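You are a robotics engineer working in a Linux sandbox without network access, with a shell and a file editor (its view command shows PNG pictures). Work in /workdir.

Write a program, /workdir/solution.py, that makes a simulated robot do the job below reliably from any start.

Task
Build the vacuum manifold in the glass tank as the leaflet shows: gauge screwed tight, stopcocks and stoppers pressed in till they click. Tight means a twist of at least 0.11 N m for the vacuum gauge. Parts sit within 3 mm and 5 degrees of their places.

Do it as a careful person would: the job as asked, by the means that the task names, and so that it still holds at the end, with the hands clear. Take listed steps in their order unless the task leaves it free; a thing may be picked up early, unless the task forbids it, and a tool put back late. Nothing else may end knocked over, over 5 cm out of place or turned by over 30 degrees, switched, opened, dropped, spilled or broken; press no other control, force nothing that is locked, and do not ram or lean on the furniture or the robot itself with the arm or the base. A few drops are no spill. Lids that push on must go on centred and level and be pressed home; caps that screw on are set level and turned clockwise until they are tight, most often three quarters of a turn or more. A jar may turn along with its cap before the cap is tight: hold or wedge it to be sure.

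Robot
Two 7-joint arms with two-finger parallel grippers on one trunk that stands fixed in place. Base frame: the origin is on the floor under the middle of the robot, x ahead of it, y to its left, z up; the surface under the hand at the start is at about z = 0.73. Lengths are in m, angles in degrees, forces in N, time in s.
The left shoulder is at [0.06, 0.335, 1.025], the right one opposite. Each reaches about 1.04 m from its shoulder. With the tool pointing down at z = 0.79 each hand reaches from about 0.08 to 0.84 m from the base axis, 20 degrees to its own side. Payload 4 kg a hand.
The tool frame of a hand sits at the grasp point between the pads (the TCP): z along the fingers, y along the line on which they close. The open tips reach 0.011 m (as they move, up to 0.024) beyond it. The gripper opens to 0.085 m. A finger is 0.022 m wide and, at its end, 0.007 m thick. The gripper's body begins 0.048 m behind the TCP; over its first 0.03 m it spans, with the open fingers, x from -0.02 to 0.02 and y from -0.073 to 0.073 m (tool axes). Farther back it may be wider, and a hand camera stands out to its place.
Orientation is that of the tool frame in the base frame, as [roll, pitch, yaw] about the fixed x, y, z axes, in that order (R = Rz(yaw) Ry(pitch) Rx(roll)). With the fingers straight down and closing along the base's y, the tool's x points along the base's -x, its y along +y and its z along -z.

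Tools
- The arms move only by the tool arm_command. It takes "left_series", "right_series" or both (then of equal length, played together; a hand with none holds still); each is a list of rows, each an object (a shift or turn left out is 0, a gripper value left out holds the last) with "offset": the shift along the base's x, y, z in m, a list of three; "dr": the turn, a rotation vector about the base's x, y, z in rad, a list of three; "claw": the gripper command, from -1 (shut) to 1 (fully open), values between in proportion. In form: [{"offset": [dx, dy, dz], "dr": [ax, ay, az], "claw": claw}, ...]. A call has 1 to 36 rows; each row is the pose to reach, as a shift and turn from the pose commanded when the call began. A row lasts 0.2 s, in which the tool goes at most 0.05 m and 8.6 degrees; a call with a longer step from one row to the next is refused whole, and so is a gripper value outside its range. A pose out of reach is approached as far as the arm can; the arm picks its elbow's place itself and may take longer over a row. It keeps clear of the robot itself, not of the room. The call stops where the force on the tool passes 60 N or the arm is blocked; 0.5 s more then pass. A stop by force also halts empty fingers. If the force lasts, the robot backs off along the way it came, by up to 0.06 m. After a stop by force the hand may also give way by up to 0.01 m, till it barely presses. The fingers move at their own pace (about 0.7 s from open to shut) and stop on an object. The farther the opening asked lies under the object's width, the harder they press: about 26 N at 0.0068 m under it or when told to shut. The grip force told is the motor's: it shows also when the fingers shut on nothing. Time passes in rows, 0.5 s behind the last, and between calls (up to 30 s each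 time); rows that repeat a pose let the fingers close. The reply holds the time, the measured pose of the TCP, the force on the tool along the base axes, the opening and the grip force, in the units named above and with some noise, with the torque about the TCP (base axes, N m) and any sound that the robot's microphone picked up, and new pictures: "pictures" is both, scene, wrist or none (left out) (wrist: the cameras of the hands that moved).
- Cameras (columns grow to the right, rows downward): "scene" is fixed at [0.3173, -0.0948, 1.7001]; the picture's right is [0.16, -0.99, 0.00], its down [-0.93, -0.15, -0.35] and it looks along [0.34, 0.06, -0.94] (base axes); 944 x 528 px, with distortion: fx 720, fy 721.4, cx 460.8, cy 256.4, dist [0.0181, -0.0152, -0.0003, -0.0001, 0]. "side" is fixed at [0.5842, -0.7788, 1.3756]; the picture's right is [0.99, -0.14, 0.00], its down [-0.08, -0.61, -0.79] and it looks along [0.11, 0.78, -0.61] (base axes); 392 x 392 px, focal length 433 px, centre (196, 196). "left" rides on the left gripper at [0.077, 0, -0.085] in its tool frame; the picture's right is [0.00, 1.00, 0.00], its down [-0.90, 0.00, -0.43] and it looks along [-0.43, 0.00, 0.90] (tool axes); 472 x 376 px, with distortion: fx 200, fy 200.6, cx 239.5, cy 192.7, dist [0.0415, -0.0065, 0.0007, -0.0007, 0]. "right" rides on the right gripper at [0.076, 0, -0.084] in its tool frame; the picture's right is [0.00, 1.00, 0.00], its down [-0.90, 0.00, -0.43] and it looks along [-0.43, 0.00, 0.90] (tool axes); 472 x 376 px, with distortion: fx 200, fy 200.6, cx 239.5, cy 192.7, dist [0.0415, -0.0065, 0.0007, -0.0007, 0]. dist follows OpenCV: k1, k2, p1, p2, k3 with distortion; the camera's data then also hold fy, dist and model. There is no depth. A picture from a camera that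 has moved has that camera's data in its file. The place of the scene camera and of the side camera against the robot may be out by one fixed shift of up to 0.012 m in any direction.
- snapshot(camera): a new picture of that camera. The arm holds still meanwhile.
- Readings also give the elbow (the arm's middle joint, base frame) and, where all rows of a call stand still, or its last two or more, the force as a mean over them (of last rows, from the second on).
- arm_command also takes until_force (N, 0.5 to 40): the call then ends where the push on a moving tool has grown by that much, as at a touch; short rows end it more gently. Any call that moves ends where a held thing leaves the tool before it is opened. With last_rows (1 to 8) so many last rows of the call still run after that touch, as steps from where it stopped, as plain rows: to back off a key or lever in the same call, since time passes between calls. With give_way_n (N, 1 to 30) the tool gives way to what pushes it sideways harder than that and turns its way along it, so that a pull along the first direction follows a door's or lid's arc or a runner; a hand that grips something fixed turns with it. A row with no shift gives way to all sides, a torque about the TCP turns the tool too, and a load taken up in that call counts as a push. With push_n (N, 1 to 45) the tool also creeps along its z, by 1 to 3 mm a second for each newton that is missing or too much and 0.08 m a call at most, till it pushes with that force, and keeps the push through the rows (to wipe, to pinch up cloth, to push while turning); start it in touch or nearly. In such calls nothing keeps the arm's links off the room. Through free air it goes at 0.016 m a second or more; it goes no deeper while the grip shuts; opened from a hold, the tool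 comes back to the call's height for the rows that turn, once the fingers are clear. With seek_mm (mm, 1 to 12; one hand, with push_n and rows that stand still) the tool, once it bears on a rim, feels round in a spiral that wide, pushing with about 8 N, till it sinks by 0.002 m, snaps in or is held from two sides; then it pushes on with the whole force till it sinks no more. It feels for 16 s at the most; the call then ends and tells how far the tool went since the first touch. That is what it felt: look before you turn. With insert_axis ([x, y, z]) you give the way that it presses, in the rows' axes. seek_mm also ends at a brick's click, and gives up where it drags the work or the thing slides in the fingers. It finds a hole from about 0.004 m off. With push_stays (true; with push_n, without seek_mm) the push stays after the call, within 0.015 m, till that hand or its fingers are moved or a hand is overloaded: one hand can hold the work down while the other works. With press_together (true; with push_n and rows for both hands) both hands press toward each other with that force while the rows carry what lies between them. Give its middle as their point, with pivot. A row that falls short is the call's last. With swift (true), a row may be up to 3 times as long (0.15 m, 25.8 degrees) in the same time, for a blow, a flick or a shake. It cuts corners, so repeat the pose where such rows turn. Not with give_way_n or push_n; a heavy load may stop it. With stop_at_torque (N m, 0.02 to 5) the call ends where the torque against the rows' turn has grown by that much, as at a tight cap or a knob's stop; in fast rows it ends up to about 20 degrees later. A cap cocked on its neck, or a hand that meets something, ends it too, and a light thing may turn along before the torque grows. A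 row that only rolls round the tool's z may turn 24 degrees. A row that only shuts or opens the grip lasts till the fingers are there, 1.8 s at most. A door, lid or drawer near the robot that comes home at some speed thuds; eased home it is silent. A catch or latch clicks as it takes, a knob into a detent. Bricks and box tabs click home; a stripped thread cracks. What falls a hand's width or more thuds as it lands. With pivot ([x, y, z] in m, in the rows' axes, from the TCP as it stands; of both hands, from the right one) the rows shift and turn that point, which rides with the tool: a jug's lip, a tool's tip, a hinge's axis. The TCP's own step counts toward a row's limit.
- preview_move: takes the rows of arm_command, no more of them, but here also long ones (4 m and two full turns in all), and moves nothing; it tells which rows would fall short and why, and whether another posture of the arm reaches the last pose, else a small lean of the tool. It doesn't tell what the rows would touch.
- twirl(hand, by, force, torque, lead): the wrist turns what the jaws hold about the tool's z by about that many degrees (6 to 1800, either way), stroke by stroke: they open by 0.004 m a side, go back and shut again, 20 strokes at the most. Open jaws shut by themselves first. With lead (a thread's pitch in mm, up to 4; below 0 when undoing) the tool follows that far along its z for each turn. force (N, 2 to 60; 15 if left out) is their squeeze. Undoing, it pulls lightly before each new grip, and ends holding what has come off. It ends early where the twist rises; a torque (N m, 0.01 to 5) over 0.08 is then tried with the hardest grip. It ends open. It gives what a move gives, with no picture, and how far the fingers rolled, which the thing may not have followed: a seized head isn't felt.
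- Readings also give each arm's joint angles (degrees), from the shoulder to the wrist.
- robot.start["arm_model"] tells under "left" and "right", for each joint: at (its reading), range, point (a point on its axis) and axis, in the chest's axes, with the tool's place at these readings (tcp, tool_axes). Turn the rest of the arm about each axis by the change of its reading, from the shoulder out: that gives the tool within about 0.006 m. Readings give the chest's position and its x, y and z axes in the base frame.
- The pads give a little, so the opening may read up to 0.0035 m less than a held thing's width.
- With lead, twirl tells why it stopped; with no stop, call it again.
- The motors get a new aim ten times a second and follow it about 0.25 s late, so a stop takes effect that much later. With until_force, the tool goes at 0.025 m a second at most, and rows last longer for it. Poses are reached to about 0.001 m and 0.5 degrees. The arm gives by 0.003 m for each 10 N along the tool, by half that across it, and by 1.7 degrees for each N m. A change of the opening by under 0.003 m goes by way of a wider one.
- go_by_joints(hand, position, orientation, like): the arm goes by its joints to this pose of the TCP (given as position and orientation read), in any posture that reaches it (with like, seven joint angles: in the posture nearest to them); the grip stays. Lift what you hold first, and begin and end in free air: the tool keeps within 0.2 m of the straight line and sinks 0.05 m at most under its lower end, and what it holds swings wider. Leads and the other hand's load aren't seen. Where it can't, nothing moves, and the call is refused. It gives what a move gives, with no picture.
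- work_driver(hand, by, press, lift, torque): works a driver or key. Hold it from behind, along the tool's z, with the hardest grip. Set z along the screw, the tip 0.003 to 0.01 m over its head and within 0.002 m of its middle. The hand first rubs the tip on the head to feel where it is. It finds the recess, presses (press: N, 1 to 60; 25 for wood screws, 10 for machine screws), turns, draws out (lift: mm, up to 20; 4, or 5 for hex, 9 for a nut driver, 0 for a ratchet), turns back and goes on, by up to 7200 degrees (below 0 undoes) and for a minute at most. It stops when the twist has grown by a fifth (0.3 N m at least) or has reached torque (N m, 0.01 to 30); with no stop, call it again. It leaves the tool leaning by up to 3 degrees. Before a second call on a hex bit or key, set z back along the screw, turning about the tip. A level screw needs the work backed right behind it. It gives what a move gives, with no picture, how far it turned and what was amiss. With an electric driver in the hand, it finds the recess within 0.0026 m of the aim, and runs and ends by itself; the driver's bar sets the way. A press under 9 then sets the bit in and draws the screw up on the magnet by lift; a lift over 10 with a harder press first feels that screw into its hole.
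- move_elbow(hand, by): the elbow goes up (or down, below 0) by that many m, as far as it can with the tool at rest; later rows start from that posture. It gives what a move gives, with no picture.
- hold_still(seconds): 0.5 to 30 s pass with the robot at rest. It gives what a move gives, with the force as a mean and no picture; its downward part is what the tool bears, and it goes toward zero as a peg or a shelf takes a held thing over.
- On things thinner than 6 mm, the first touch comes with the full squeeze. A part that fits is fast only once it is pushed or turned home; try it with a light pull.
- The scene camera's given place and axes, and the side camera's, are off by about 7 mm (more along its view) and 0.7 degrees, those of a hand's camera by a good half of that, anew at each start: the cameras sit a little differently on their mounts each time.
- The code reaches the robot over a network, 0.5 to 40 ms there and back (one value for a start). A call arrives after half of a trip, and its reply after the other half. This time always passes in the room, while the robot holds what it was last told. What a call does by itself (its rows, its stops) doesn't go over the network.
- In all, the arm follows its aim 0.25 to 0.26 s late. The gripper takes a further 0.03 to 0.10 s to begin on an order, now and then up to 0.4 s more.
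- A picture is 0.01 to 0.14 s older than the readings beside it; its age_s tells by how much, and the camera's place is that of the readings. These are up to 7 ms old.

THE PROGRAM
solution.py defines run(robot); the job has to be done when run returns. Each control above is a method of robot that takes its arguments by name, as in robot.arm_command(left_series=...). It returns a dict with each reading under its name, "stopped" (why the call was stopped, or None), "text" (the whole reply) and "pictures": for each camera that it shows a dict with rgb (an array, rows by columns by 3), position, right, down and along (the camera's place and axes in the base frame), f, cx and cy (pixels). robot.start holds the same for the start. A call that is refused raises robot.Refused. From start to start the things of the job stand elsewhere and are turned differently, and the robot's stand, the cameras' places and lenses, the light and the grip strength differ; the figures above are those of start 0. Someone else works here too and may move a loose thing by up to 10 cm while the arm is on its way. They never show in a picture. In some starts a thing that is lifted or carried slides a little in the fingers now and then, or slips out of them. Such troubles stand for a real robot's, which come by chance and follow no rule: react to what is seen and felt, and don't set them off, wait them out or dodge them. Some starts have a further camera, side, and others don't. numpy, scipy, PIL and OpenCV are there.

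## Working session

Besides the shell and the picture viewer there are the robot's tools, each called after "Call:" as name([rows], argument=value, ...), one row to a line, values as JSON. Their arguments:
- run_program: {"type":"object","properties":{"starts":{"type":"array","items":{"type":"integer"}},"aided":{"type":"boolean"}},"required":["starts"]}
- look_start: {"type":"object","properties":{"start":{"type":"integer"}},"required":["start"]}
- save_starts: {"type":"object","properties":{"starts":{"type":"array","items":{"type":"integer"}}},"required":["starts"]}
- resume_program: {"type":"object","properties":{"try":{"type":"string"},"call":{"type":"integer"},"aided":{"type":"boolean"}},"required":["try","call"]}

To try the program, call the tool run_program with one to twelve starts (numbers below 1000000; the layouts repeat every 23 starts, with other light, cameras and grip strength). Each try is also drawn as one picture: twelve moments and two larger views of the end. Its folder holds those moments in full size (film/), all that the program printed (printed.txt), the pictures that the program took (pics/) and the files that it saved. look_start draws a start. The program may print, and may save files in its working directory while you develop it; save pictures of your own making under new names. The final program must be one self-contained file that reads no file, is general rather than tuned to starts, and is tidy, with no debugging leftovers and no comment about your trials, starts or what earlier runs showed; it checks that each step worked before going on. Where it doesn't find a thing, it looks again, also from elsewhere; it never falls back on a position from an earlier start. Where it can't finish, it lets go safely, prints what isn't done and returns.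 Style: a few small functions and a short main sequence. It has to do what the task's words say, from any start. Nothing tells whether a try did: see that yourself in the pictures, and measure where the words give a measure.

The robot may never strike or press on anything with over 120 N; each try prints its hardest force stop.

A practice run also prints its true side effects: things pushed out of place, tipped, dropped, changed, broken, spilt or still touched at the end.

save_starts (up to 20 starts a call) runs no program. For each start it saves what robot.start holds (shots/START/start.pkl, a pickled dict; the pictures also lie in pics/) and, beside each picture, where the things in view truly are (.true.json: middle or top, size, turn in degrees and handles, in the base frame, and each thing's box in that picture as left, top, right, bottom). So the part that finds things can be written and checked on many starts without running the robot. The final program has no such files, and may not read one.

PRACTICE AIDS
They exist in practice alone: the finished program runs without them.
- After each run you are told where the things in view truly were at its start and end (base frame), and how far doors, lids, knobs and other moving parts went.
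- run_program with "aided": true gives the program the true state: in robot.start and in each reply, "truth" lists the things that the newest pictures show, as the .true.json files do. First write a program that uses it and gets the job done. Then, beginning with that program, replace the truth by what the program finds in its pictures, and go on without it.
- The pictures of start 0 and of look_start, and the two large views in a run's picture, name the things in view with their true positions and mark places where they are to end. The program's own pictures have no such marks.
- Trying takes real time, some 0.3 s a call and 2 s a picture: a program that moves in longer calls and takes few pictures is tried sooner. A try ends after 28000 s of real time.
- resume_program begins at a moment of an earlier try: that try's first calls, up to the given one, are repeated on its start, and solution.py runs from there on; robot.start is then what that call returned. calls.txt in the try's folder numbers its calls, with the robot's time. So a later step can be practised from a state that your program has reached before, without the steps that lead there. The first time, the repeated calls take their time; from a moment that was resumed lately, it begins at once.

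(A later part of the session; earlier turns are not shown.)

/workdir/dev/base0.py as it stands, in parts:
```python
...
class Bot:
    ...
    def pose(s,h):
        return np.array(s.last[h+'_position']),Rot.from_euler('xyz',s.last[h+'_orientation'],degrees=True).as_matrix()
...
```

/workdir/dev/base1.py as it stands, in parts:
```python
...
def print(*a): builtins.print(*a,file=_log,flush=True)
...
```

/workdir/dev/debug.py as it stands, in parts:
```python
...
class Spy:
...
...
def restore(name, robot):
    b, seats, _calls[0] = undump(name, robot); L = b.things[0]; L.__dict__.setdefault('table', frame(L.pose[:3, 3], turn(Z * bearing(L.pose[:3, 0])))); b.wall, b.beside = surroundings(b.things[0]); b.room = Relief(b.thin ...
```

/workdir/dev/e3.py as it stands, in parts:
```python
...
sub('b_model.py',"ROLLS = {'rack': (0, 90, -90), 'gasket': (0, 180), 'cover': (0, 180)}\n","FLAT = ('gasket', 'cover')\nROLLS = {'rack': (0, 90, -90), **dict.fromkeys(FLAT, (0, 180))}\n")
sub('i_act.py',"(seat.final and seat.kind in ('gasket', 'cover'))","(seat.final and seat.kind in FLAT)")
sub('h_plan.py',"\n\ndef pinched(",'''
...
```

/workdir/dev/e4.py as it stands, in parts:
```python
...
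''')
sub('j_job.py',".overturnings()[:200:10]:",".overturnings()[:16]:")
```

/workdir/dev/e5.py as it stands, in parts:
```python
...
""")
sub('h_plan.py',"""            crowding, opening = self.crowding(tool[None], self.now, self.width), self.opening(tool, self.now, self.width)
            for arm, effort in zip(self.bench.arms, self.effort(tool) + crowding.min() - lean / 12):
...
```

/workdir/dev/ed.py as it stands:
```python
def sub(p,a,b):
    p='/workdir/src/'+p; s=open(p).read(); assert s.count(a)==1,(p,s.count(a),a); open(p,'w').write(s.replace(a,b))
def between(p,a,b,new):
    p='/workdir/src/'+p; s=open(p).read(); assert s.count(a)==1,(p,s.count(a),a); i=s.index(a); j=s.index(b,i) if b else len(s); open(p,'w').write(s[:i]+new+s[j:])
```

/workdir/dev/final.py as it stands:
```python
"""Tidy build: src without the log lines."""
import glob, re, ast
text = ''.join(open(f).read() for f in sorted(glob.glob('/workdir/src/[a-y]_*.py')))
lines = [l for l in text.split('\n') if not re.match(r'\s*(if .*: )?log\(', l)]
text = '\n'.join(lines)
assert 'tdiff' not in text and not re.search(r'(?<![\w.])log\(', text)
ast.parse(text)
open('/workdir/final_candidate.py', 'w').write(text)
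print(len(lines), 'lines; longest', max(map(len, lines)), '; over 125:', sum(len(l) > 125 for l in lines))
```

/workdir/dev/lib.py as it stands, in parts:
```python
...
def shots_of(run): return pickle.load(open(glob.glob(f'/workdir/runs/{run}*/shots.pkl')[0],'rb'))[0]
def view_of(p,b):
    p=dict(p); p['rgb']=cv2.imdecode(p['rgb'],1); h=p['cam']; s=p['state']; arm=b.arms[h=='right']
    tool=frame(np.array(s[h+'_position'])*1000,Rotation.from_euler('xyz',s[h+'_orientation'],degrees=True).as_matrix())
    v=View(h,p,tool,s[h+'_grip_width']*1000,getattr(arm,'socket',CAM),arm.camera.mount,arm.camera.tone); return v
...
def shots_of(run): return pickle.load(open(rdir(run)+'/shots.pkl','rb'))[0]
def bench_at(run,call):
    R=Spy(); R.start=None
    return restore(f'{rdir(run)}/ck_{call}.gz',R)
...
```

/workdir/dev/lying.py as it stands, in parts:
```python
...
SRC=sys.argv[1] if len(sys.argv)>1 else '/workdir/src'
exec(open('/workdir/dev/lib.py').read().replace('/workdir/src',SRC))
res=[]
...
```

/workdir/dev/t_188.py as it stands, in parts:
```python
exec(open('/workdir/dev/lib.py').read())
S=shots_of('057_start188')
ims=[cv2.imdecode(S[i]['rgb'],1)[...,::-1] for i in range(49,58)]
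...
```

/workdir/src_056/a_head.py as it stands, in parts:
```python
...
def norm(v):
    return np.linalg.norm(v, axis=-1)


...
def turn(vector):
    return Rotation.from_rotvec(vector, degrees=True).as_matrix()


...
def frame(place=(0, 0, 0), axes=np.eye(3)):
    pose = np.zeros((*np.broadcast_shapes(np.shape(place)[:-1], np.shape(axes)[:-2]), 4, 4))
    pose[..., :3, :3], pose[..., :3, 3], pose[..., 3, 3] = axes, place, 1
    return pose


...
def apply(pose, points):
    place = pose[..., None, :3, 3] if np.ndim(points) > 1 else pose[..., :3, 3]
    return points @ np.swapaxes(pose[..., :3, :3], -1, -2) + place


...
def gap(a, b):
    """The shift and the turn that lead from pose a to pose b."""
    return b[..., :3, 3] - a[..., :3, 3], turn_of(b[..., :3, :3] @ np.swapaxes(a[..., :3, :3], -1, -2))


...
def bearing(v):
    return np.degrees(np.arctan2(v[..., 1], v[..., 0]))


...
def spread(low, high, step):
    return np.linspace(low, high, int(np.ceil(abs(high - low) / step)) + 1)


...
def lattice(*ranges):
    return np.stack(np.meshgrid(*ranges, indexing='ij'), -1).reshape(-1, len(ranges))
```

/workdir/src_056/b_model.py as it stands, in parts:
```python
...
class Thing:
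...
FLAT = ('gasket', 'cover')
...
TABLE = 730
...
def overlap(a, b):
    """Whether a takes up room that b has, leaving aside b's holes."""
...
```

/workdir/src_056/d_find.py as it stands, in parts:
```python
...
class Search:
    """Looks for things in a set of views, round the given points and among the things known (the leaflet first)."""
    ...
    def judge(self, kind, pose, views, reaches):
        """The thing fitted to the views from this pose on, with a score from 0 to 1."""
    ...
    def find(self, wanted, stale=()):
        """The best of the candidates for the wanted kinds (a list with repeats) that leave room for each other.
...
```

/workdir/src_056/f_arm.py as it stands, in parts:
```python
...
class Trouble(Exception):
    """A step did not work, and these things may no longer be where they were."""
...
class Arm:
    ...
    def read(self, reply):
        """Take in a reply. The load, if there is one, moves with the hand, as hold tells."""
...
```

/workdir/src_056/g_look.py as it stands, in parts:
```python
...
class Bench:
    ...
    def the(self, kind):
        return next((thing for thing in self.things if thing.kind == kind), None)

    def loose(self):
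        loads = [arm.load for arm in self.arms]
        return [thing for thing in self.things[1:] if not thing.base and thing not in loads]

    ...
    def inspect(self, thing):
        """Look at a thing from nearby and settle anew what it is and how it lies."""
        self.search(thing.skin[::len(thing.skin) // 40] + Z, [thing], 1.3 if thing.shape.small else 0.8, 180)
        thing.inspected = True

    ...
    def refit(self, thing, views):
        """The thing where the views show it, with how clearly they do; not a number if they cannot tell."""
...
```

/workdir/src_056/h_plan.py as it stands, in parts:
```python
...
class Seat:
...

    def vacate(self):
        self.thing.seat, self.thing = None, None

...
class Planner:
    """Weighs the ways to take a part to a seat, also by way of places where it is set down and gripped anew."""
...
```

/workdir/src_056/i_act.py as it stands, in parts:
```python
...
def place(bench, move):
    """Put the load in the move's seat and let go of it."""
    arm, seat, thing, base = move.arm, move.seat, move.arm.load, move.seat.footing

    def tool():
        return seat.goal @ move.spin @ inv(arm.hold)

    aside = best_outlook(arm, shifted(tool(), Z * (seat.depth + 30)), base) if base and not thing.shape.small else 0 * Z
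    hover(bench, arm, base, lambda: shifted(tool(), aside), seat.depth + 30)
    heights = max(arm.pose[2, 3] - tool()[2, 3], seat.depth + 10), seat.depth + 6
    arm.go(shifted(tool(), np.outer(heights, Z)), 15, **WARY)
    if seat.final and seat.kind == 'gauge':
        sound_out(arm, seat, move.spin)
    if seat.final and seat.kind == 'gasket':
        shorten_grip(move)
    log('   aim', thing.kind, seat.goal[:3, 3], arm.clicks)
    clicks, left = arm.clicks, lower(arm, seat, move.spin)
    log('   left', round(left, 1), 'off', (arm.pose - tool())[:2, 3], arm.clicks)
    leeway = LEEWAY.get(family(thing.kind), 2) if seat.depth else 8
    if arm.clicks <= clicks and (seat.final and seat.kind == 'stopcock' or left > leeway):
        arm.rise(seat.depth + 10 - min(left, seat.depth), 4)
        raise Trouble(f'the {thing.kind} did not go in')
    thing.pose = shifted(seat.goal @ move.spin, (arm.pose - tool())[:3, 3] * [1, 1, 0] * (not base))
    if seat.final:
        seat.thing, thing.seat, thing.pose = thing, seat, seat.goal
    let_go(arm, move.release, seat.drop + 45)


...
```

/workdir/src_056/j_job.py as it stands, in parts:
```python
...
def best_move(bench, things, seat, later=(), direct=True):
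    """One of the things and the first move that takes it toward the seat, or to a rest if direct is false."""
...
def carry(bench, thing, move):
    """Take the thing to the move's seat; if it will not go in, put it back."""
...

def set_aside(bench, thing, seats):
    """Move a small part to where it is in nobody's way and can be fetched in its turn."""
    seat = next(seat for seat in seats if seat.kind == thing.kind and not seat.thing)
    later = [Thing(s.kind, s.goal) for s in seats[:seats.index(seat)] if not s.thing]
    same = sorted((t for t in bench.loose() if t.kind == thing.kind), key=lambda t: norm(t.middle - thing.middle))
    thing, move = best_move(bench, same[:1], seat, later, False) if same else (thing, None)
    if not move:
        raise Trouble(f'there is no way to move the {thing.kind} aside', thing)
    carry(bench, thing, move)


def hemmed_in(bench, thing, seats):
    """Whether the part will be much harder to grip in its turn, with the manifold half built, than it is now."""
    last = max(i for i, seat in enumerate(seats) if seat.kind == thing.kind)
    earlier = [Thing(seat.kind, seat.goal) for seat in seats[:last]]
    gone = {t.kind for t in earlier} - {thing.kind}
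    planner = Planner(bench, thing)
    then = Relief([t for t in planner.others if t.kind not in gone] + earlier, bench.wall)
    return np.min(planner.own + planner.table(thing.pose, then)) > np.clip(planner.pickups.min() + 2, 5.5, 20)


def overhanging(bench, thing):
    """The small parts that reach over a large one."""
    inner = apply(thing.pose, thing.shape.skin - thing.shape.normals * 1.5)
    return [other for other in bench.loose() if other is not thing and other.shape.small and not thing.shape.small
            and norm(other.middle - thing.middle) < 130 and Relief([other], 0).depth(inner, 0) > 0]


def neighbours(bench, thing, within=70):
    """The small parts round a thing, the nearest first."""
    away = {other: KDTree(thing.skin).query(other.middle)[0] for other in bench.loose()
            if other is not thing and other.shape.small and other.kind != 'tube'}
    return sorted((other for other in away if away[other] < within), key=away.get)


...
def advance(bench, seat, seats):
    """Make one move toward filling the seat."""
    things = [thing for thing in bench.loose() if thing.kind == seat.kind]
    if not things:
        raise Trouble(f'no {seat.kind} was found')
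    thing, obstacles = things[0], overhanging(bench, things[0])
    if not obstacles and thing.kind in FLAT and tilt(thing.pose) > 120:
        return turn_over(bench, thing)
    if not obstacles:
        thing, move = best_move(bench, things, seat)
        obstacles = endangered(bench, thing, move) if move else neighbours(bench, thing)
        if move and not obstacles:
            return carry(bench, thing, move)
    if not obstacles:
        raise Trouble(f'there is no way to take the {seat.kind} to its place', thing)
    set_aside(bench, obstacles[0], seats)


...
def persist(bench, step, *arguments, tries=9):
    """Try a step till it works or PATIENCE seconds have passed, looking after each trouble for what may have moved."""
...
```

```bash
cd /workdir; cat > dev/t_188b.py <<'E'
exec(open('/workdir/dev/lib.py').read())
def log(*a): print(*a)
S=shots_of('057_start188'); b,seats=bench_at('057_start188',201)
V=[view_of(p,b) for p in S[51:58]]
g=b.the('gasket'); b.things.remove(g); tank=b.the('tank'); seat=seats[5]
pts=tank.middle*[1,1,0]+lattice(spread(-110,110,20),spread(-110,110,20),[TABLE+20])
part=Thing('gasket',seat.goal); s=b.refit(part,V); print('before tank refit',s.score,gap(seat.goal,s.pose))
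b.find(V,pts,False,[tank]); print(tank.middle,bearing(tank.pose[:3,0]),tank.score,[t.kind for t in b.things])
part=Thing('gasket',seat.goal); s=b.refit(part,V); print('after',s.score,gap(seat.goal,s.pose))
se=Search(V,pts,b.things); t=se.judge('gasket',seat.goal,V,(8,5,3,2,1.5)); print('judge',t.score,gap(seat.goal,t.pose),[o.kind for o in b.things if overlap(t,o)])
# the empty tank, for comparison
S2=shots_of('057_start188'); b2,seats2=bench_at('057_start188',201)
V2=[view_of(p,b2) for p in S2[38:48]]
s=b2.refit(Thing('gasket',seats2[5].goal),V2); print('empty refit',s.score,gap(seats2[5].goal,s.pose))
se=Search(V2,pts,b2.things); t=se.judge('gasket',seats2[5].goal,V2,(8,5,3,2,1.5)); print('empty judge',t.score)
# a cover looked for on the bare gasket
b.things.append(Thing('gasket',seat.goal)); cv=seats[6].goal
s=b.refit(Thing('cover',cv),V); print('cover on bare gasket refit',s.score)
se=Search(V,pts,b.things); t=se.judge('cover',cv,V,(8,5,3,2,1.5)); print('cover judge',t.score)
E
python3 dev/t_188b.py; grep -n "^ROLLS\|^FLAT\|FLAT =\|ROLLS =\|ROLLS," src/*.py; sed -n 283,285p src/b_model.py; grep -n "def watch_load" -A40 src/f_arm.py
```

```text
before tank refit 0.636789995928617 (array([-1.68,  0.6 ,  0.  ]), array([0.  , 0.  , 3.38]))
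   found gasket [701.32  84.14 825.34] 0 0.67 None 
   found tank [700.98  83.85 778.  ] 0 0.45 [-2.02  0.16  0.  ] 
[700.98  83.85 778.  ] -87.6635351045597 0.448746151273371 ['leaflet', 'cover', 'tank', 'parts stand', 'rack', 'tube stand', 'yellow', 'orange', 'purple', 'green', 'stopper', 'stopcock', 'stopper', 'stopper', 'stopcock', 'stopcock', 'stopper', 'tube', 'tube', 'stopcock', 'tube', 'tube', 'gauge', 'gasket']
after 0.7587221619456976 (array([0.35, 0.42, 0.  ]), array([0.  , 0.  , 0.16]))
judge 0.3886642658530841 (array([0.34, 0.4 , 0.  ]), array([0.  , 0.  , 0.16])) ['gasket']
empty refit 0.22243351895942043 (array([-0.46, -1.62,  0.  ]), array([0.  , 0.  , 0.22]))
empty judge 0.05441601209858412
cover on bare gasket refit 0.23632180061527994
cover judge 0.0
src/b_model.py:215:FLAT = ('gasket', 'cover')
src/b_model.py:216:ROLLS = {'rack': (0, 90, -90), **dict.fromkeys(FLAT, (0, 180))}
    if abs(axis[2]) > 0.99:
        return motions([X * 10, Y * 10], [spin])
    return motions([X * 10, Y * 10, Z * tipping], [Z * 20, np.cross(Z, axis) * 8 * tipping, spin])
59:    def watch_load(self, view):
60-        """Follow the load if it has slid or tipped in the fingers."""
61-        held, views = Thing(self.load.kind, self.hold), [view.in_hand()]
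62-        pads, up, long = Z * (fingertip(self.opening) - 6), self.pose[2, :3], not held.shape.small
63-        spin = self.hold[:3, 2] * (5 if held.kind == 'stopcock' else 0.2 * long)
64-        tight, loose = (motions([X * (0.3 + long), Y * 0.15, up * slide], [Y, spin]) for slide in (0.3, 1.5))
65-        seen = kept = best_fit(held, [(self.hold, tight)], views, [], pads)
66-        follow_lever(kept, views, [], tight, pads)
67-        if kept.score < 0.5:
68-            drops = (0, 3, -3, 6, -6, 9) if abs(unit(held.middle - views[0].eye) @ up) < 0.9 or long else (0,)
69-            slid = best_fit(held, [(shifted(turned(self.hold, Y * tip, pads), -up * drop), loose) for drop, tip in
70-                                   lattice(drops, (0, -5, 5, -10, 10, -17, 17, -25, 25))], views, [], pads)
71-            follow_lever(slid, views, [], tight, pads)
72-            seen = slid if slid.score > max(kept.score + 0.25, 0.55) else kept
73-        log('   hold', held.kind, round(kept.score, 2), *(['slid', round(slid.score, 2), round(norm(slid.skin - held.skin).max(), 1), 'TAKEN' * (seen is slid)] if kept.score < 0.5 else []), 'change', *gap(self.hold, seen.pose), 'was', tdiff(self.load), 'is', tdiff(Thing(held.kind, self.pose @ seen.pose)))
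74-        if seen.score > 0.35 and (seen is not kept or held.kind not in ('tube', 'rack')):
75-            self.hold, self.load.pose = seen.pose, self.pose @ seen.pose
76-
77-    def body(self):
78-        return Thing('hand', self.pose, hand_shape(round(self.opening)))
79-
80-    def outline(self):
81-        """Points on the hand and its load, in the tool's frame."""
82-        skin = hand_shape(round(self.opening)).skin
83-        return np.r_[skin, apply(self.hold, self.load.shape.skin[::3])] if self.load else skin
84-
85-    def posture(self, poses, about=160):
86-        """The way from shoulder to wrist, the lean, and the twist of the wrist away from the arm's bearing."""
87-        span = poses[..., :3, 3] - WRIST * poses[..., :3, 2] - self.shoulder
88-        lean = unit(poses[..., :3, 2] * [1, 1, 0]) * (180 - tilt(poses))[..., None]
89-        spin = np.degrees(np.arctan2(-poses[..., 1, 0] - poses[..., 0, 1], poses[..., 1, 1] - poses[..., 0, 0]))
90-        return span, lean, (self.side * (spin - bearing(span)) - about + 180) % 360 + about - 180
91-
92-    def stance(self, place, lean, twist):
93-        span = place - WRIST * attitude(0, lean)[..., 2] - self.shoulder
94-        return frame(place, attitude(bearing(span) + self.side * twist, lean))
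95-
96-    def strain(self, poses):
97-        """How near the poses are to the arm's limits: 0 is easy, beyond 1 is out of reach."""
98-        span, _, twist = self.posture(poses)
99-        far, along = norm(span), poses[..., :3, 2]
```

```bash
cd /workdir; grep -c "no way to move" runs/05[2-7]_start*/log.txt runs/04[89]_start*/log.txt runs/050_start*/log.txt 2>/dev/null | grep -v ":0"
cat > dev/e_058.py <<'E'
exec(open('/workdir/dev/ed.py').read())
import inspect; print(inspect.signature(sub))
E
python3 dev/e_058.py; cat dev/ed.py; cat dev/m2.py; sed -n 125,160p runs/057_start189/log.txt | cut -c1-150
```

```text
runs/053_start164/log.txt:13
runs/057_start189/log.txt:3
(p, a, b)
def sub(p,a,b):
    p='/workdir/src/'+p; s=open(p).read(); assert s.count(a)==1,(p,s.count(a),a); open(p,'w').write(s.replace(a,b))
def between(p,a,b,new):
    p='/workdir/src/'+p; s=open(p).read(); assert s.count(a)==1,(p,s.count(a),a); i=s.index(a); j=s.index(b,i) if b else len(s); open(p,'w').write(s[:i]+new+s[j:])
RESUME = None
_fill, _run = fill, run
def fill(bench, seat, seats):
    if not seat.thing: checkpoint(bench, seats)
    _fill(bench, seat, seats)
def patch(b, seats):
    for a in b.arms: a.__dict__.setdefault('clicks', 0)
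    for t in b.things: t.__dict__.setdefault('exact', True)
    for s in seats: s.__dict__.setdefault('done', bool(s.thing))
def run(robot):
    spy = Spy(robot)
    try:
        if RESUME:
            b, seats = restore(RESUME, spy); patch(b, seats)
            if 'before' in globals(): before(b, seats)
            persist(b, assemble, seats, tries=2)
            for a in b.arms: b.park(a)
        else: _run(spy)
    except Exception: log(traceback.format_exc()); print('EXC', traceback.format_exc()[-200:])
    log('END'); print('real', round(time.time() - _t0)); save()
[118 219]   snap 39 left
[120 222]    l arm 14 p [781.   76.9 871.9] w 40.0 F [0.5, 0.3, -0.7] Mz 0.03 q [-10  61 -36  65 -11  31 120] el 1.23
[121 222]   snap 40 left
[123 225]    l arm 9 p [775.9 -18.5 861.5] w 40.0 F [-0.9, 0.1, -0.5] Mz 0.03 q [50 61 30 61 15 32 81] el 1.22
[124 225]   snap 41 left
[124 225]    found stopper [791.4 -23.2 739.3] 0 0.75 [0.2 0.1 0. ] T[-0.4  0.2 -0.3] tilt 0
[124 225] TROUBLE there is no way to move the stopper aside
[125 225] MOVE yellow [796.6 360.8 737.1] 90 leftPINCH70 7.5 lean 91 open 75 85 to (None, array([633.6, 162.2, 740.1]), 90)
[126 238]    l arm 20 p [792.9 361.3 850.8] w 74.4 F [0.0, 0.7, -0.1] Mz 0.02 q [  7  61  30  44 -30  66  14] el 1.22
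[127 238]   snap 42 left
[127 238]    seen * yellow 0.77 was 0.74 [-0.8 -0.2  0. ] -0.7 T[-0.2  1.4  0.9] tilt 92
[128 242]    l arm 5 until_force=7 p [795.2 360.7 779.6] w 74.4 F [0.7, -0.7, -0.8] Mz 0.01
[129 242]   snap 43 left
[129 242]    seen * yellow 0.72 was 0.74 [ 0.1 -0.1  0. ] -0.0 T[-0.3  1.5  0.9] tilt 92
[130 243]    l arm 3 p [792.6 360.5 766.7] w 74.4 F [-0.2, -0.1, -0.5] Mz -0.02
[131 245]    l arm 6 until_force=4 p [794.  361.3 750.2] w 74.4 F [0.3, 0.1, 0.2] Mz -0.01
[132 246]    l arm 2 p [793.  360.2 750.7] w 74.4 F [0.5, -0.6, -0.1] Mz -0.04
[133 247]    l arm 2 p [794.  360.9 750.6] w 74.4 F [-0.5, -0.2, 1.2] Mz 0.01
[134 248]    l arm 1 p [794.  361.  750.8] w 70.8 F [0.1, 0.8, 0.6] Mz 0.0
[135 250]    l arm 3 p [794.1 361.2 772. ] w 70.8 F [-0.6, 0.6, -0.5] Mz 0.01
[136 252]    l arm 11 p [633.2 194.  862.2] w 70.8 F [0.2, 0.0, 0.4] Mz -0.01 q [ 34  43  34  86 -28  47   7] el 1.33
[137 252]   snap 44 left
[137 252]    hold yellow 0.22 slid 0.44 8.3  change [-0.  0. -0.] [ 0. -0. -0.] was T[0.5 0.3 1.5] tilt 93 is T[0.6 0.3 1.5] tilt 93
[138 257]    l arm 6 until_force=7 p [633.9 200.1 784.2] w 70.8 F [-0.1, 0.2, -0.2] Mz -0.02
[139 257]   snap 45 left
[139 257]    hold yellow 0.28 slid 0.33 5.5  change [0.  0.  0.1] [-0.  0.  0.] was T[0.8 0.1 1.5] tilt 93 is T[0.7 0.2 1.5] tilt 93
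[140 259]    l arm 3 until_force=7 p [633.1 197.4 759.3] w 70.8 F [-0.9, 0.1, 0.0] Mz 0.01
[140 259]    aim yellow [633.6 162.2 740.1] 0
[141 260]    l arm 2 p [633.7 197.3 755.7] w 70.8 F [-0.1, 0.3, -0.3] Mz 0.0
[142 261]    l arm 10 until_force=2.5 p [633.4 196.7 753.4] w 70.8 F [0.0, 0.0, 0.1] Mz 0.01 q [ 30  52  27  90 -35  34  13] el 1.28 stopped in row 4 
[142 261]    left -0.2 off [-0.1 -0.5] 0
[143 262]    l arm 1 p [633.4 196.7 753.4] w 85.4 F [0.4, -0.6, -0.6] Mz 0.0
[144 264]    l arm 5 p [633.8 197.8 798.1] w 85.4 F [-0.3, 0.8, -0.1] Mz -0.02
[145 264]   snap 46 left
[147 266]    l arm 11 p [619.6 229.4 841. ] w 85.4 F [-0.7, -0.4, 0.1] Mz 0.01 q [ 18  46  16  76 -13  58  62] el 1.32
[148 266]   snap 47 left
```

```bash
cd /workdir; cat > dev/e_058.py <<'E'
exec(open('/workdir/dev/ed.py').read())
sub('h_plan.py','''    def vacate(self):
''','''    def occupy(self, thing):
        self.thing, thing.seat, thing.pose = thing, self, self.goal

    def holds(self, thing):
        """Whether a long part lies squarely in this seat, either way round."""
        return any(norm(apply(self.goal @ frame(axes=turn(Z * angle)), thing.shape.skin) - thing.skin).max() < 3.5
                   for angle in (0, 180))

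    def vacate(self):
''')
sub('i_act.py','''        seat.thing, thing.seat, thing.pose = thing, seat, seat.goal
''','''        seat.occupy(thing)
''')
sub('j_job.py','''        raise Trouble(f'no {seat.kind} was found')
    thing, obstacles = things[0], overhanging(bench, things[0])
''','''        raise Trouble(f'no {seat.kind} was found', *[bench.the('tank')] * (seat.kind in FLAT))
    thing, obstacles = things[0], overhanging(bench, things[0])
    if thing.kind in FLAT and seat.holds(thing):
        return seat.occupy(thing)
''')
between('j_job.py','def set_aside(','def hemmed_in','''def set_aside(bench, thing, seats, helpers=2):
    """Move a small part to where it is in nobody's way and can be fetched in its turn.
    If it cannot be gripped, up to so many of its neighbours go first."""
    seat = next(seat for seat in seats if seat.kind == thing.kind and not seat.thing)
    later = [Thing(s.kind, s.goal) for s in seats[:seats.index(seat)] if not s.thing]
    same = sorted((t for t in bench.loose() if t.kind == thing.kind), key=lambda t: norm(t.middle - thing.middle))
    thing, move = best_move(bench, same[:1], seat, later, False) if same else (thing, None)
    if move:
        return carry(bench, thing, move)
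    for other in neighbours(bench, thing) if same and helpers else ():
        if Planner(bench, other).pickups.min() < 20:
            set_aside(bench, other, seats, 0)
            return set_aside(bench, thing, seats, helpers - 1)
    raise Trouble(f'there is no way to move the {thing.kind} aside', thing)


''')
E
python3 dev/e_058.py; diff -r src_056 src
cat > dev/m3.py <<'E'
class Done(BaseException): pass
_fill = fill
def fill(bench, seat, seats):
    if seat.kind == STOP: raise Done
    _fill(bench, seat, seats)
def run(robot):
    global STOP
    spy = Spy(robot); first = robot.start['time_s'] > 500
    STOP = 'gauge' if first else 'rack'
    try:
        b, seats = restore('/workdir/runs/057_start188/ck_332.gz' if first else '/workdir/runs/057_start189/ck_158.gz', spy)
        b.stirred = not first
        persist(b, assemble, seats, tries=2)
    except Done: pass
    except Exception: log(traceback.format_exc()); print('EXC', traceback.format_exc()[-200:])
    log('END'); print('real', round(time.time() - _t0)); save()
E
bash dev/build.sh m3; grep -n "^158 \|^332 " runs/057_start189/calls.txt runs/057_start188/calls.txt
```

```text
diff -r src_056/h_plan.py src/h_plan.py
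21a22,29
>     def occupy(self, thing):
>         self.thing, thing.seat, thing.pose = thing, self, self.goal
> 
>     def holds(self, thing):
>         """Whether a long part lies squarely in this seat, either way round."""
>         return any(norm(apply(self.goal @ frame(axes=turn(Z * angle)), thing.shape.skin) - thing.skin).max() < 3.5
>                    for angle in (0, 180))
> 
diff -r src_056/i_act.py src/i_act.py
220c220
<         seat.thing, thing.seat, thing.pose = thing, seat, seat.goal
---
>         seat.occupy(thing)
diff -r src_056/j_job.py src/j_job.py
146,147c146,148
< def set_aside(bench, thing, seats):
<     """Move a small part to where it is in nobody's way and can be fetched in its turn."""
---
> def set_aside(bench, thing, seats, helpers=2):
>     """Move a small part to where it is in nobody's way and can be fetched in its turn.
>     If it cannot be gripped, up to so many of its neighbours go first."""
152,154c153,159
<     if not move:
<         raise Trouble(f'there is no way to move the {thing.kind} aside', thing)
<     carry(bench, thing, move)
---
>     if move:
>         return carry(bench, thing, move)
>     for other in neighbours(bench, thing) if same and helpers else ():
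>         if Planner(bench, other).pickups.min() < 20:
>             set_aside(bench, other, seats, 0)
>             return set_aside(bench, thing, seats, helpers - 1)
>     raise Trouble(f'there is no way to move the {thing.kind} aside', thing)
191c196
<         raise Trouble(f'no {seat.kind} was found')
---
>         raise Trouble(f'no {seat.kind} was found', *[bench.the('tank')] * (seat.kind in FLAT))
192a198,199
>     if thing.kind in FLAT and seat.holds(thing):
>         return seat.occupy(thing)
2374 solution.py
runs/057_start189/calls.txt:158:158 281.1 s snapshot
runs/057_start189/calls.txt:332:332 555.0 s arm_command
runs/057_start188/calls.txt:158:158 288.6 s arm_command
runs/057_start188/calls.txt:332:332 540.0 s snapshot
```

Call:
resume_program(try="057_start189", call=158, aided=true)

```text
start 189: the program ran to its end; ended at 363 s after 48 calls; force stops 0; side effects: none; picture: runs/058_start189/film.png
truly, at the start (base frame, m): manifold tank middle [0.705, 0.027, 0.778], turned -90.0 degrees; collecting rack middle [0.563, 0.248, 0.77], turned 75.0 degrees; tank gasket middle [0.554, 0.025, 0.735], turned -94.0 degrees; manifold cover middle [0.584, -0.183, 0.739], turned -90.0 degrees; collecting tube middle [0.723, 0.284, 0.771], turned -91.0 degrees; orange cartridge middle [0.644, 0.293, 0.765], turned 46.0 degrees; collecting tube middle [0.723, 0.248, 0.771], turned -91.0 degrees; green cartridge middle [0.809, 0.113, 0.765], turned 28.0 degrees; collecting tube middle [0.722, 0.212, 0.771], turned -91.0 degrees; purple cartridge middle [0.8, -0.062, 0.765], turned -9.0 degrees; collecting tube middle [0.722, 0.176, 0.771], turned -91.0 degrees; yellow cartridge middle [0.796, 0.362, 0.738], turned -5.0 degrees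; vacuum gauge middle [0.605, -0.016, 0.75], turned 41.0 degrees; stopcock middle [0.69, -0.177, 0.753], turned -179.0 degrees; cartridge stopper middle [0.797, 0.047, 0.739], turned 137.0 degrees; stopcock middle [0.867, -0.245, 0.746], turned 57.0 degrees
truly, at the end (base frame, m): manifold tank middle [0.705, 0.027, 0.778], turned -90.0 degrees; collecting rack middle [0.563, 0.248, 0.77], turned 75.0 degrees; tank gasket middle [0.554, 0.025, 0.735], turned -94.0 degrees; manifold cover middle [0.584, -0.183, 0.739], turned -90.0 degrees; collecting tube middle [0.723, 0.284, 0.771], turned -91.0 degrees; orange cartridge middle [0.644, 0.293, 0.765], turned 46.0 degrees; collecting tube middle [0.723, 0.248, 0.771], turned -91.0 degrees; green cartridge middle [0.809, 0.113, 0.765], turned 28.0 degrees; collecting tube middle [0.722, 0.212, 0.771], turned -91.0 degrees; purple cartridge middle [0.689, -0.144, 0.771], turned -84.0 degrees; collecting tube middle [0.722, 0.176, 0.771], turned -91.0 degrees; yellow cartridge middle [0.636, 0.197, 0.739], turned -3.0 degrees; vacuum gauge middle [0.605, -0.016, 0.75], turned 41.0 degrees; stopcock middle [0.69, -0.177, 0.753], turned -179.0 degrees; cartridge stopper middle [0.595, 0.158, 0.739], turned -105.0 degrees; stopcock middle [0.867, -0.245, 0.746], turned 57.0 degrees
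real 174
```

Call:
resume_program(try="057_start188", call=332, aided=true)

```text
start 188: the program ran to its end; ended at 666 s after 71 calls; force stops 0; side effects: none; picture: runs/059_start188/film.png
truly, at the start (base frame, m): manifold tank middle [0.703, 0.084, 0.778], turned -91.0 degrees; collecting rack middle [0.559, 0.297, 0.77], turned -78.0 degrees; tank gasket middle [0.558, 0.093, 0.735], turned -94.0 degrees; manifold cover middle [0.57, -0.145, 0.739], turned -90.0 degrees; collecting tube middle [0.729, 0.352, 0.771], turned -99.0 degrees; orange cartridge middle [0.927, 0.335, 0.765], turned 146.0 degrees; collecting tube middle [0.723, 0.317, 0.771], turned -99.0 degrees; green cartridge middle [0.472, 0.308, 0.765], turned 40.0 degrees; collecting tube middle [0.718, 0.281, 0.771], turned -99.0 degrees; purple cartridge middle [0.629, 0.324, 0.765], turned -61.0 degrees; collecting tube middle [0.712, 0.246, 0.771], turned -99.0 degrees; yellow cartridge middle [0.623, 0.119, 0.765], turned -99.0 degrees; vacuum gauge middle [0.639, -0.141, 0.746], turned -80.0 degrees; stopcock middle [0.794, -0.004, 0.746], turned -46.0 degrees; cartridge stopper middle [0.617, 0.039, 0.739], turned 43.0 degrees; stopcock middle [0.513, -0.221, 0.746], turned 28.0 degrees
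truly, at the end (base frame, m): manifold tank middle [0.701, 0.084, 0.778], turned -88.0 degrees; collecting rack middle [0.703, 0.082, 0.782], turned -88.0 degrees; tank gasket middle [0.702, 0.084, 0.825], turned 92.0 degrees; manifold cover middle [0.702, 0.084, 0.835], turned -88.0 degrees; collecting tube middle [0.705, 0.009, 0.783], turned 114.0 degrees; orange cartridge middle [0.927, 0.335, 0.765], turned 146.0 degrees; collecting tube middle [0.704, 0.043, 0.783], turned -42.0 degrees; green cartridge middle [0.472, 0.308, 0.765], turned 40.0 degrees; collecting tube middle [0.701, 0.123, 0.783], turned -178.0 degrees; purple cartridge middle [0.629, 0.324, 0.765], turned -61.0 degrees; collecting tube middle [0.7, 0.155, 0.784], turned 94.0 degrees; yellow cartridge middle [0.623, 0.119, 0.765], turned -99.0 degrees; vacuum gauge middle [0.64, -0.141, 0.745], turned -79.0 degrees; stopcock middle [0.669, -0.087, 0.753], turned -74.0 degrees; cartridge stopper middle [0.617, 0.039, 0.739], turned 43.0 degrees; stopcock middle [0.513, -0.221, 0.746], turned 28.0 degrees
real 346
```

```bash
cd /workdir; cp dev/tidy_056.py solution.py; for d in $(ls -d runs/05[89]*); do echo == $d; grep "TROUBLE\|MOVE\|found\|placed\|END\|Error\|left " $d/log.txt | grep -v snap | cut -c1-170; done
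```

```text
== runs/058_start189
[160 299] MOVE purple [800.1 -61.6 764.9] 0 right 10.5 lean 16 open 41.4 41.4 to ('parts stand', array([ 690.6, -144.1,  736.7]), 0)
[179 327]    left -0.7 off [-0.3  0.2] 0
[183 330] MOVE stopper [791.4 -23.2 739.3] 0 right 16.2 lean 16 open 39.8 28.8 to (None, array([596. , 157.2, 730. ]), 0)
[203 360]    left 0.1 off [-0.4  0.5] 0
[206 363] END
== runs/059_start188
[332 0] TROUBLE no gasket was found
[348 560]    found gasket [701.1  84.1 825.3] 0 0.77 None T[-0.1 -0.1 -0.3] tilt 0 dyaw 0.5
[348 560]    found tank [701.   83.3 778. ] 0 0.49 [-1.9 -0.7  0. ] T[-0.   0.7  0. ] tilt 0 dyaw -0.4
[348 560]    found yellow [622.8 119.  764.9] 0 0.82 [-0.  0.  0.] T[ 0.2 -0.   0.1] tilt 0
[348 560]    found stopcock [799.8  49.6 746.5] 0 0.74 [-0.2  0.1  0. ] T[ 0.2 -0.1 -0.5] tilt 0 dyaw 0.9
[348 560]    found stopper [616.8  38.6 739.3] 0 0.74 [0.1 0.2 0. ] T[ 0.2  0.4 -0.3] tilt 0
[360 590]    found tank [702.6  83.7 778. ] 0 0.59 [1.6 0.4 0. ] T[-1.6  0.3  0. ] tilt 0 dyaw -0.5
[361 590] MOVE stopcock [799.8  49.6 746.5] 0 left 22.4 lean 16 open 25.5 36.5 to ('parts stand', array([672.7, -87.7, 736.7]), 0)
[379 629]    l arm 6 until_force=2.5 p [670.3 -80.3 786.1] w 14.5 F [0.4, 0.7, 0.1] Mz 0.01 stopped in row 6 (left hand): the force on the tool changed 
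[379 629]    left 0.4 off [0.1 0.5] 0
[383 632] MOVE cover [ 569.9 -145.1  739. ] 0 left 6.5 lean 0 open 82 82 to seat
[400 663]    left -0.4 off [-0.4 -0.2] 0
[403 666]    placed cover 0.96 True [-0.1 -0.3  0. ] [ 0.  0. -0.] T[-0.5  0.5  0. ] tilt 0 dyaw -0.4
[403 666] END
```

```bash
cd /workdir; python3 dev/final.py && cp final_candidate.py solution.py && cp final_candidate.py dev/tidy_060.py && rm -rf src_060 && cp -r src src_060; python3 -m py_compile solution.py; diff dev/tidy_056.py solution.py | head -70; grep -c "log(" solution.py; wc -l solution.py; ls runs | tail -4
```

```text
2278 lines; longest 120 ; over 125: 0
1459a1460,1467
>     def occupy(self, thing):
>         self.thing, thing.seat, thing.pose = thing, self, self.goal
> 
>     def holds(self, thing):
>         """Whether a long part lies squarely in this seat, either way round."""
>         return any(norm(apply(self.goal @ frame(axes=turn(Z * angle)), thing.shape.skin) - thing.skin).max() < 3.5
>                    for angle in (0, 180))
> 
1911c1919
<         seat.thing, thing.seat, thing.pose = thing, seat, seat.goal
---
>         seat.occupy(thing)
2117,2118c2125,2127
< def set_aside(bench, thing, seats):
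<     """Move a small part to where it is in nobody's way and can be fetched in its turn."""
---
> def set_aside(bench, thing, seats, helpers=2):
>     """Move a small part to where it is in nobody's way and can be fetched in its turn.
>     If it cannot be gripped, up to so many of its neighbours go first."""
2123,2125c2132,2138
<     if not move:
<         raise Trouble(f'there is no way to move the {thing.kind} aside', thing)
<     carry(bench, thing, move)
---
>     if move:
>         return carry(bench, thing, move)
>     for other in neighbours(bench, thing) if same and helpers else ():
>         if Planner(bench, other).pickups.min() < 20:
>             set_aside(bench, other, seats, 0)
>             return set_aside(bench, thing, seats, helpers - 1)
>     raise Trouble(f'there is no way to move the {thing.kind} aside', thing)
2162c2175
<         raise Trouble(f'no {seat.kind} was found')
---
>         raise Trouble(f'no {seat.kind} was found', *[bench.the('tank')] * (seat.kind in FLAT))
2163a2177,2178
>     if thing.kind in FLAT and seat.holds(thing):
>         return seat.occupy(thing)
2
2277 solution.py
057_start194
057_start195
058_start189
059_start188
```

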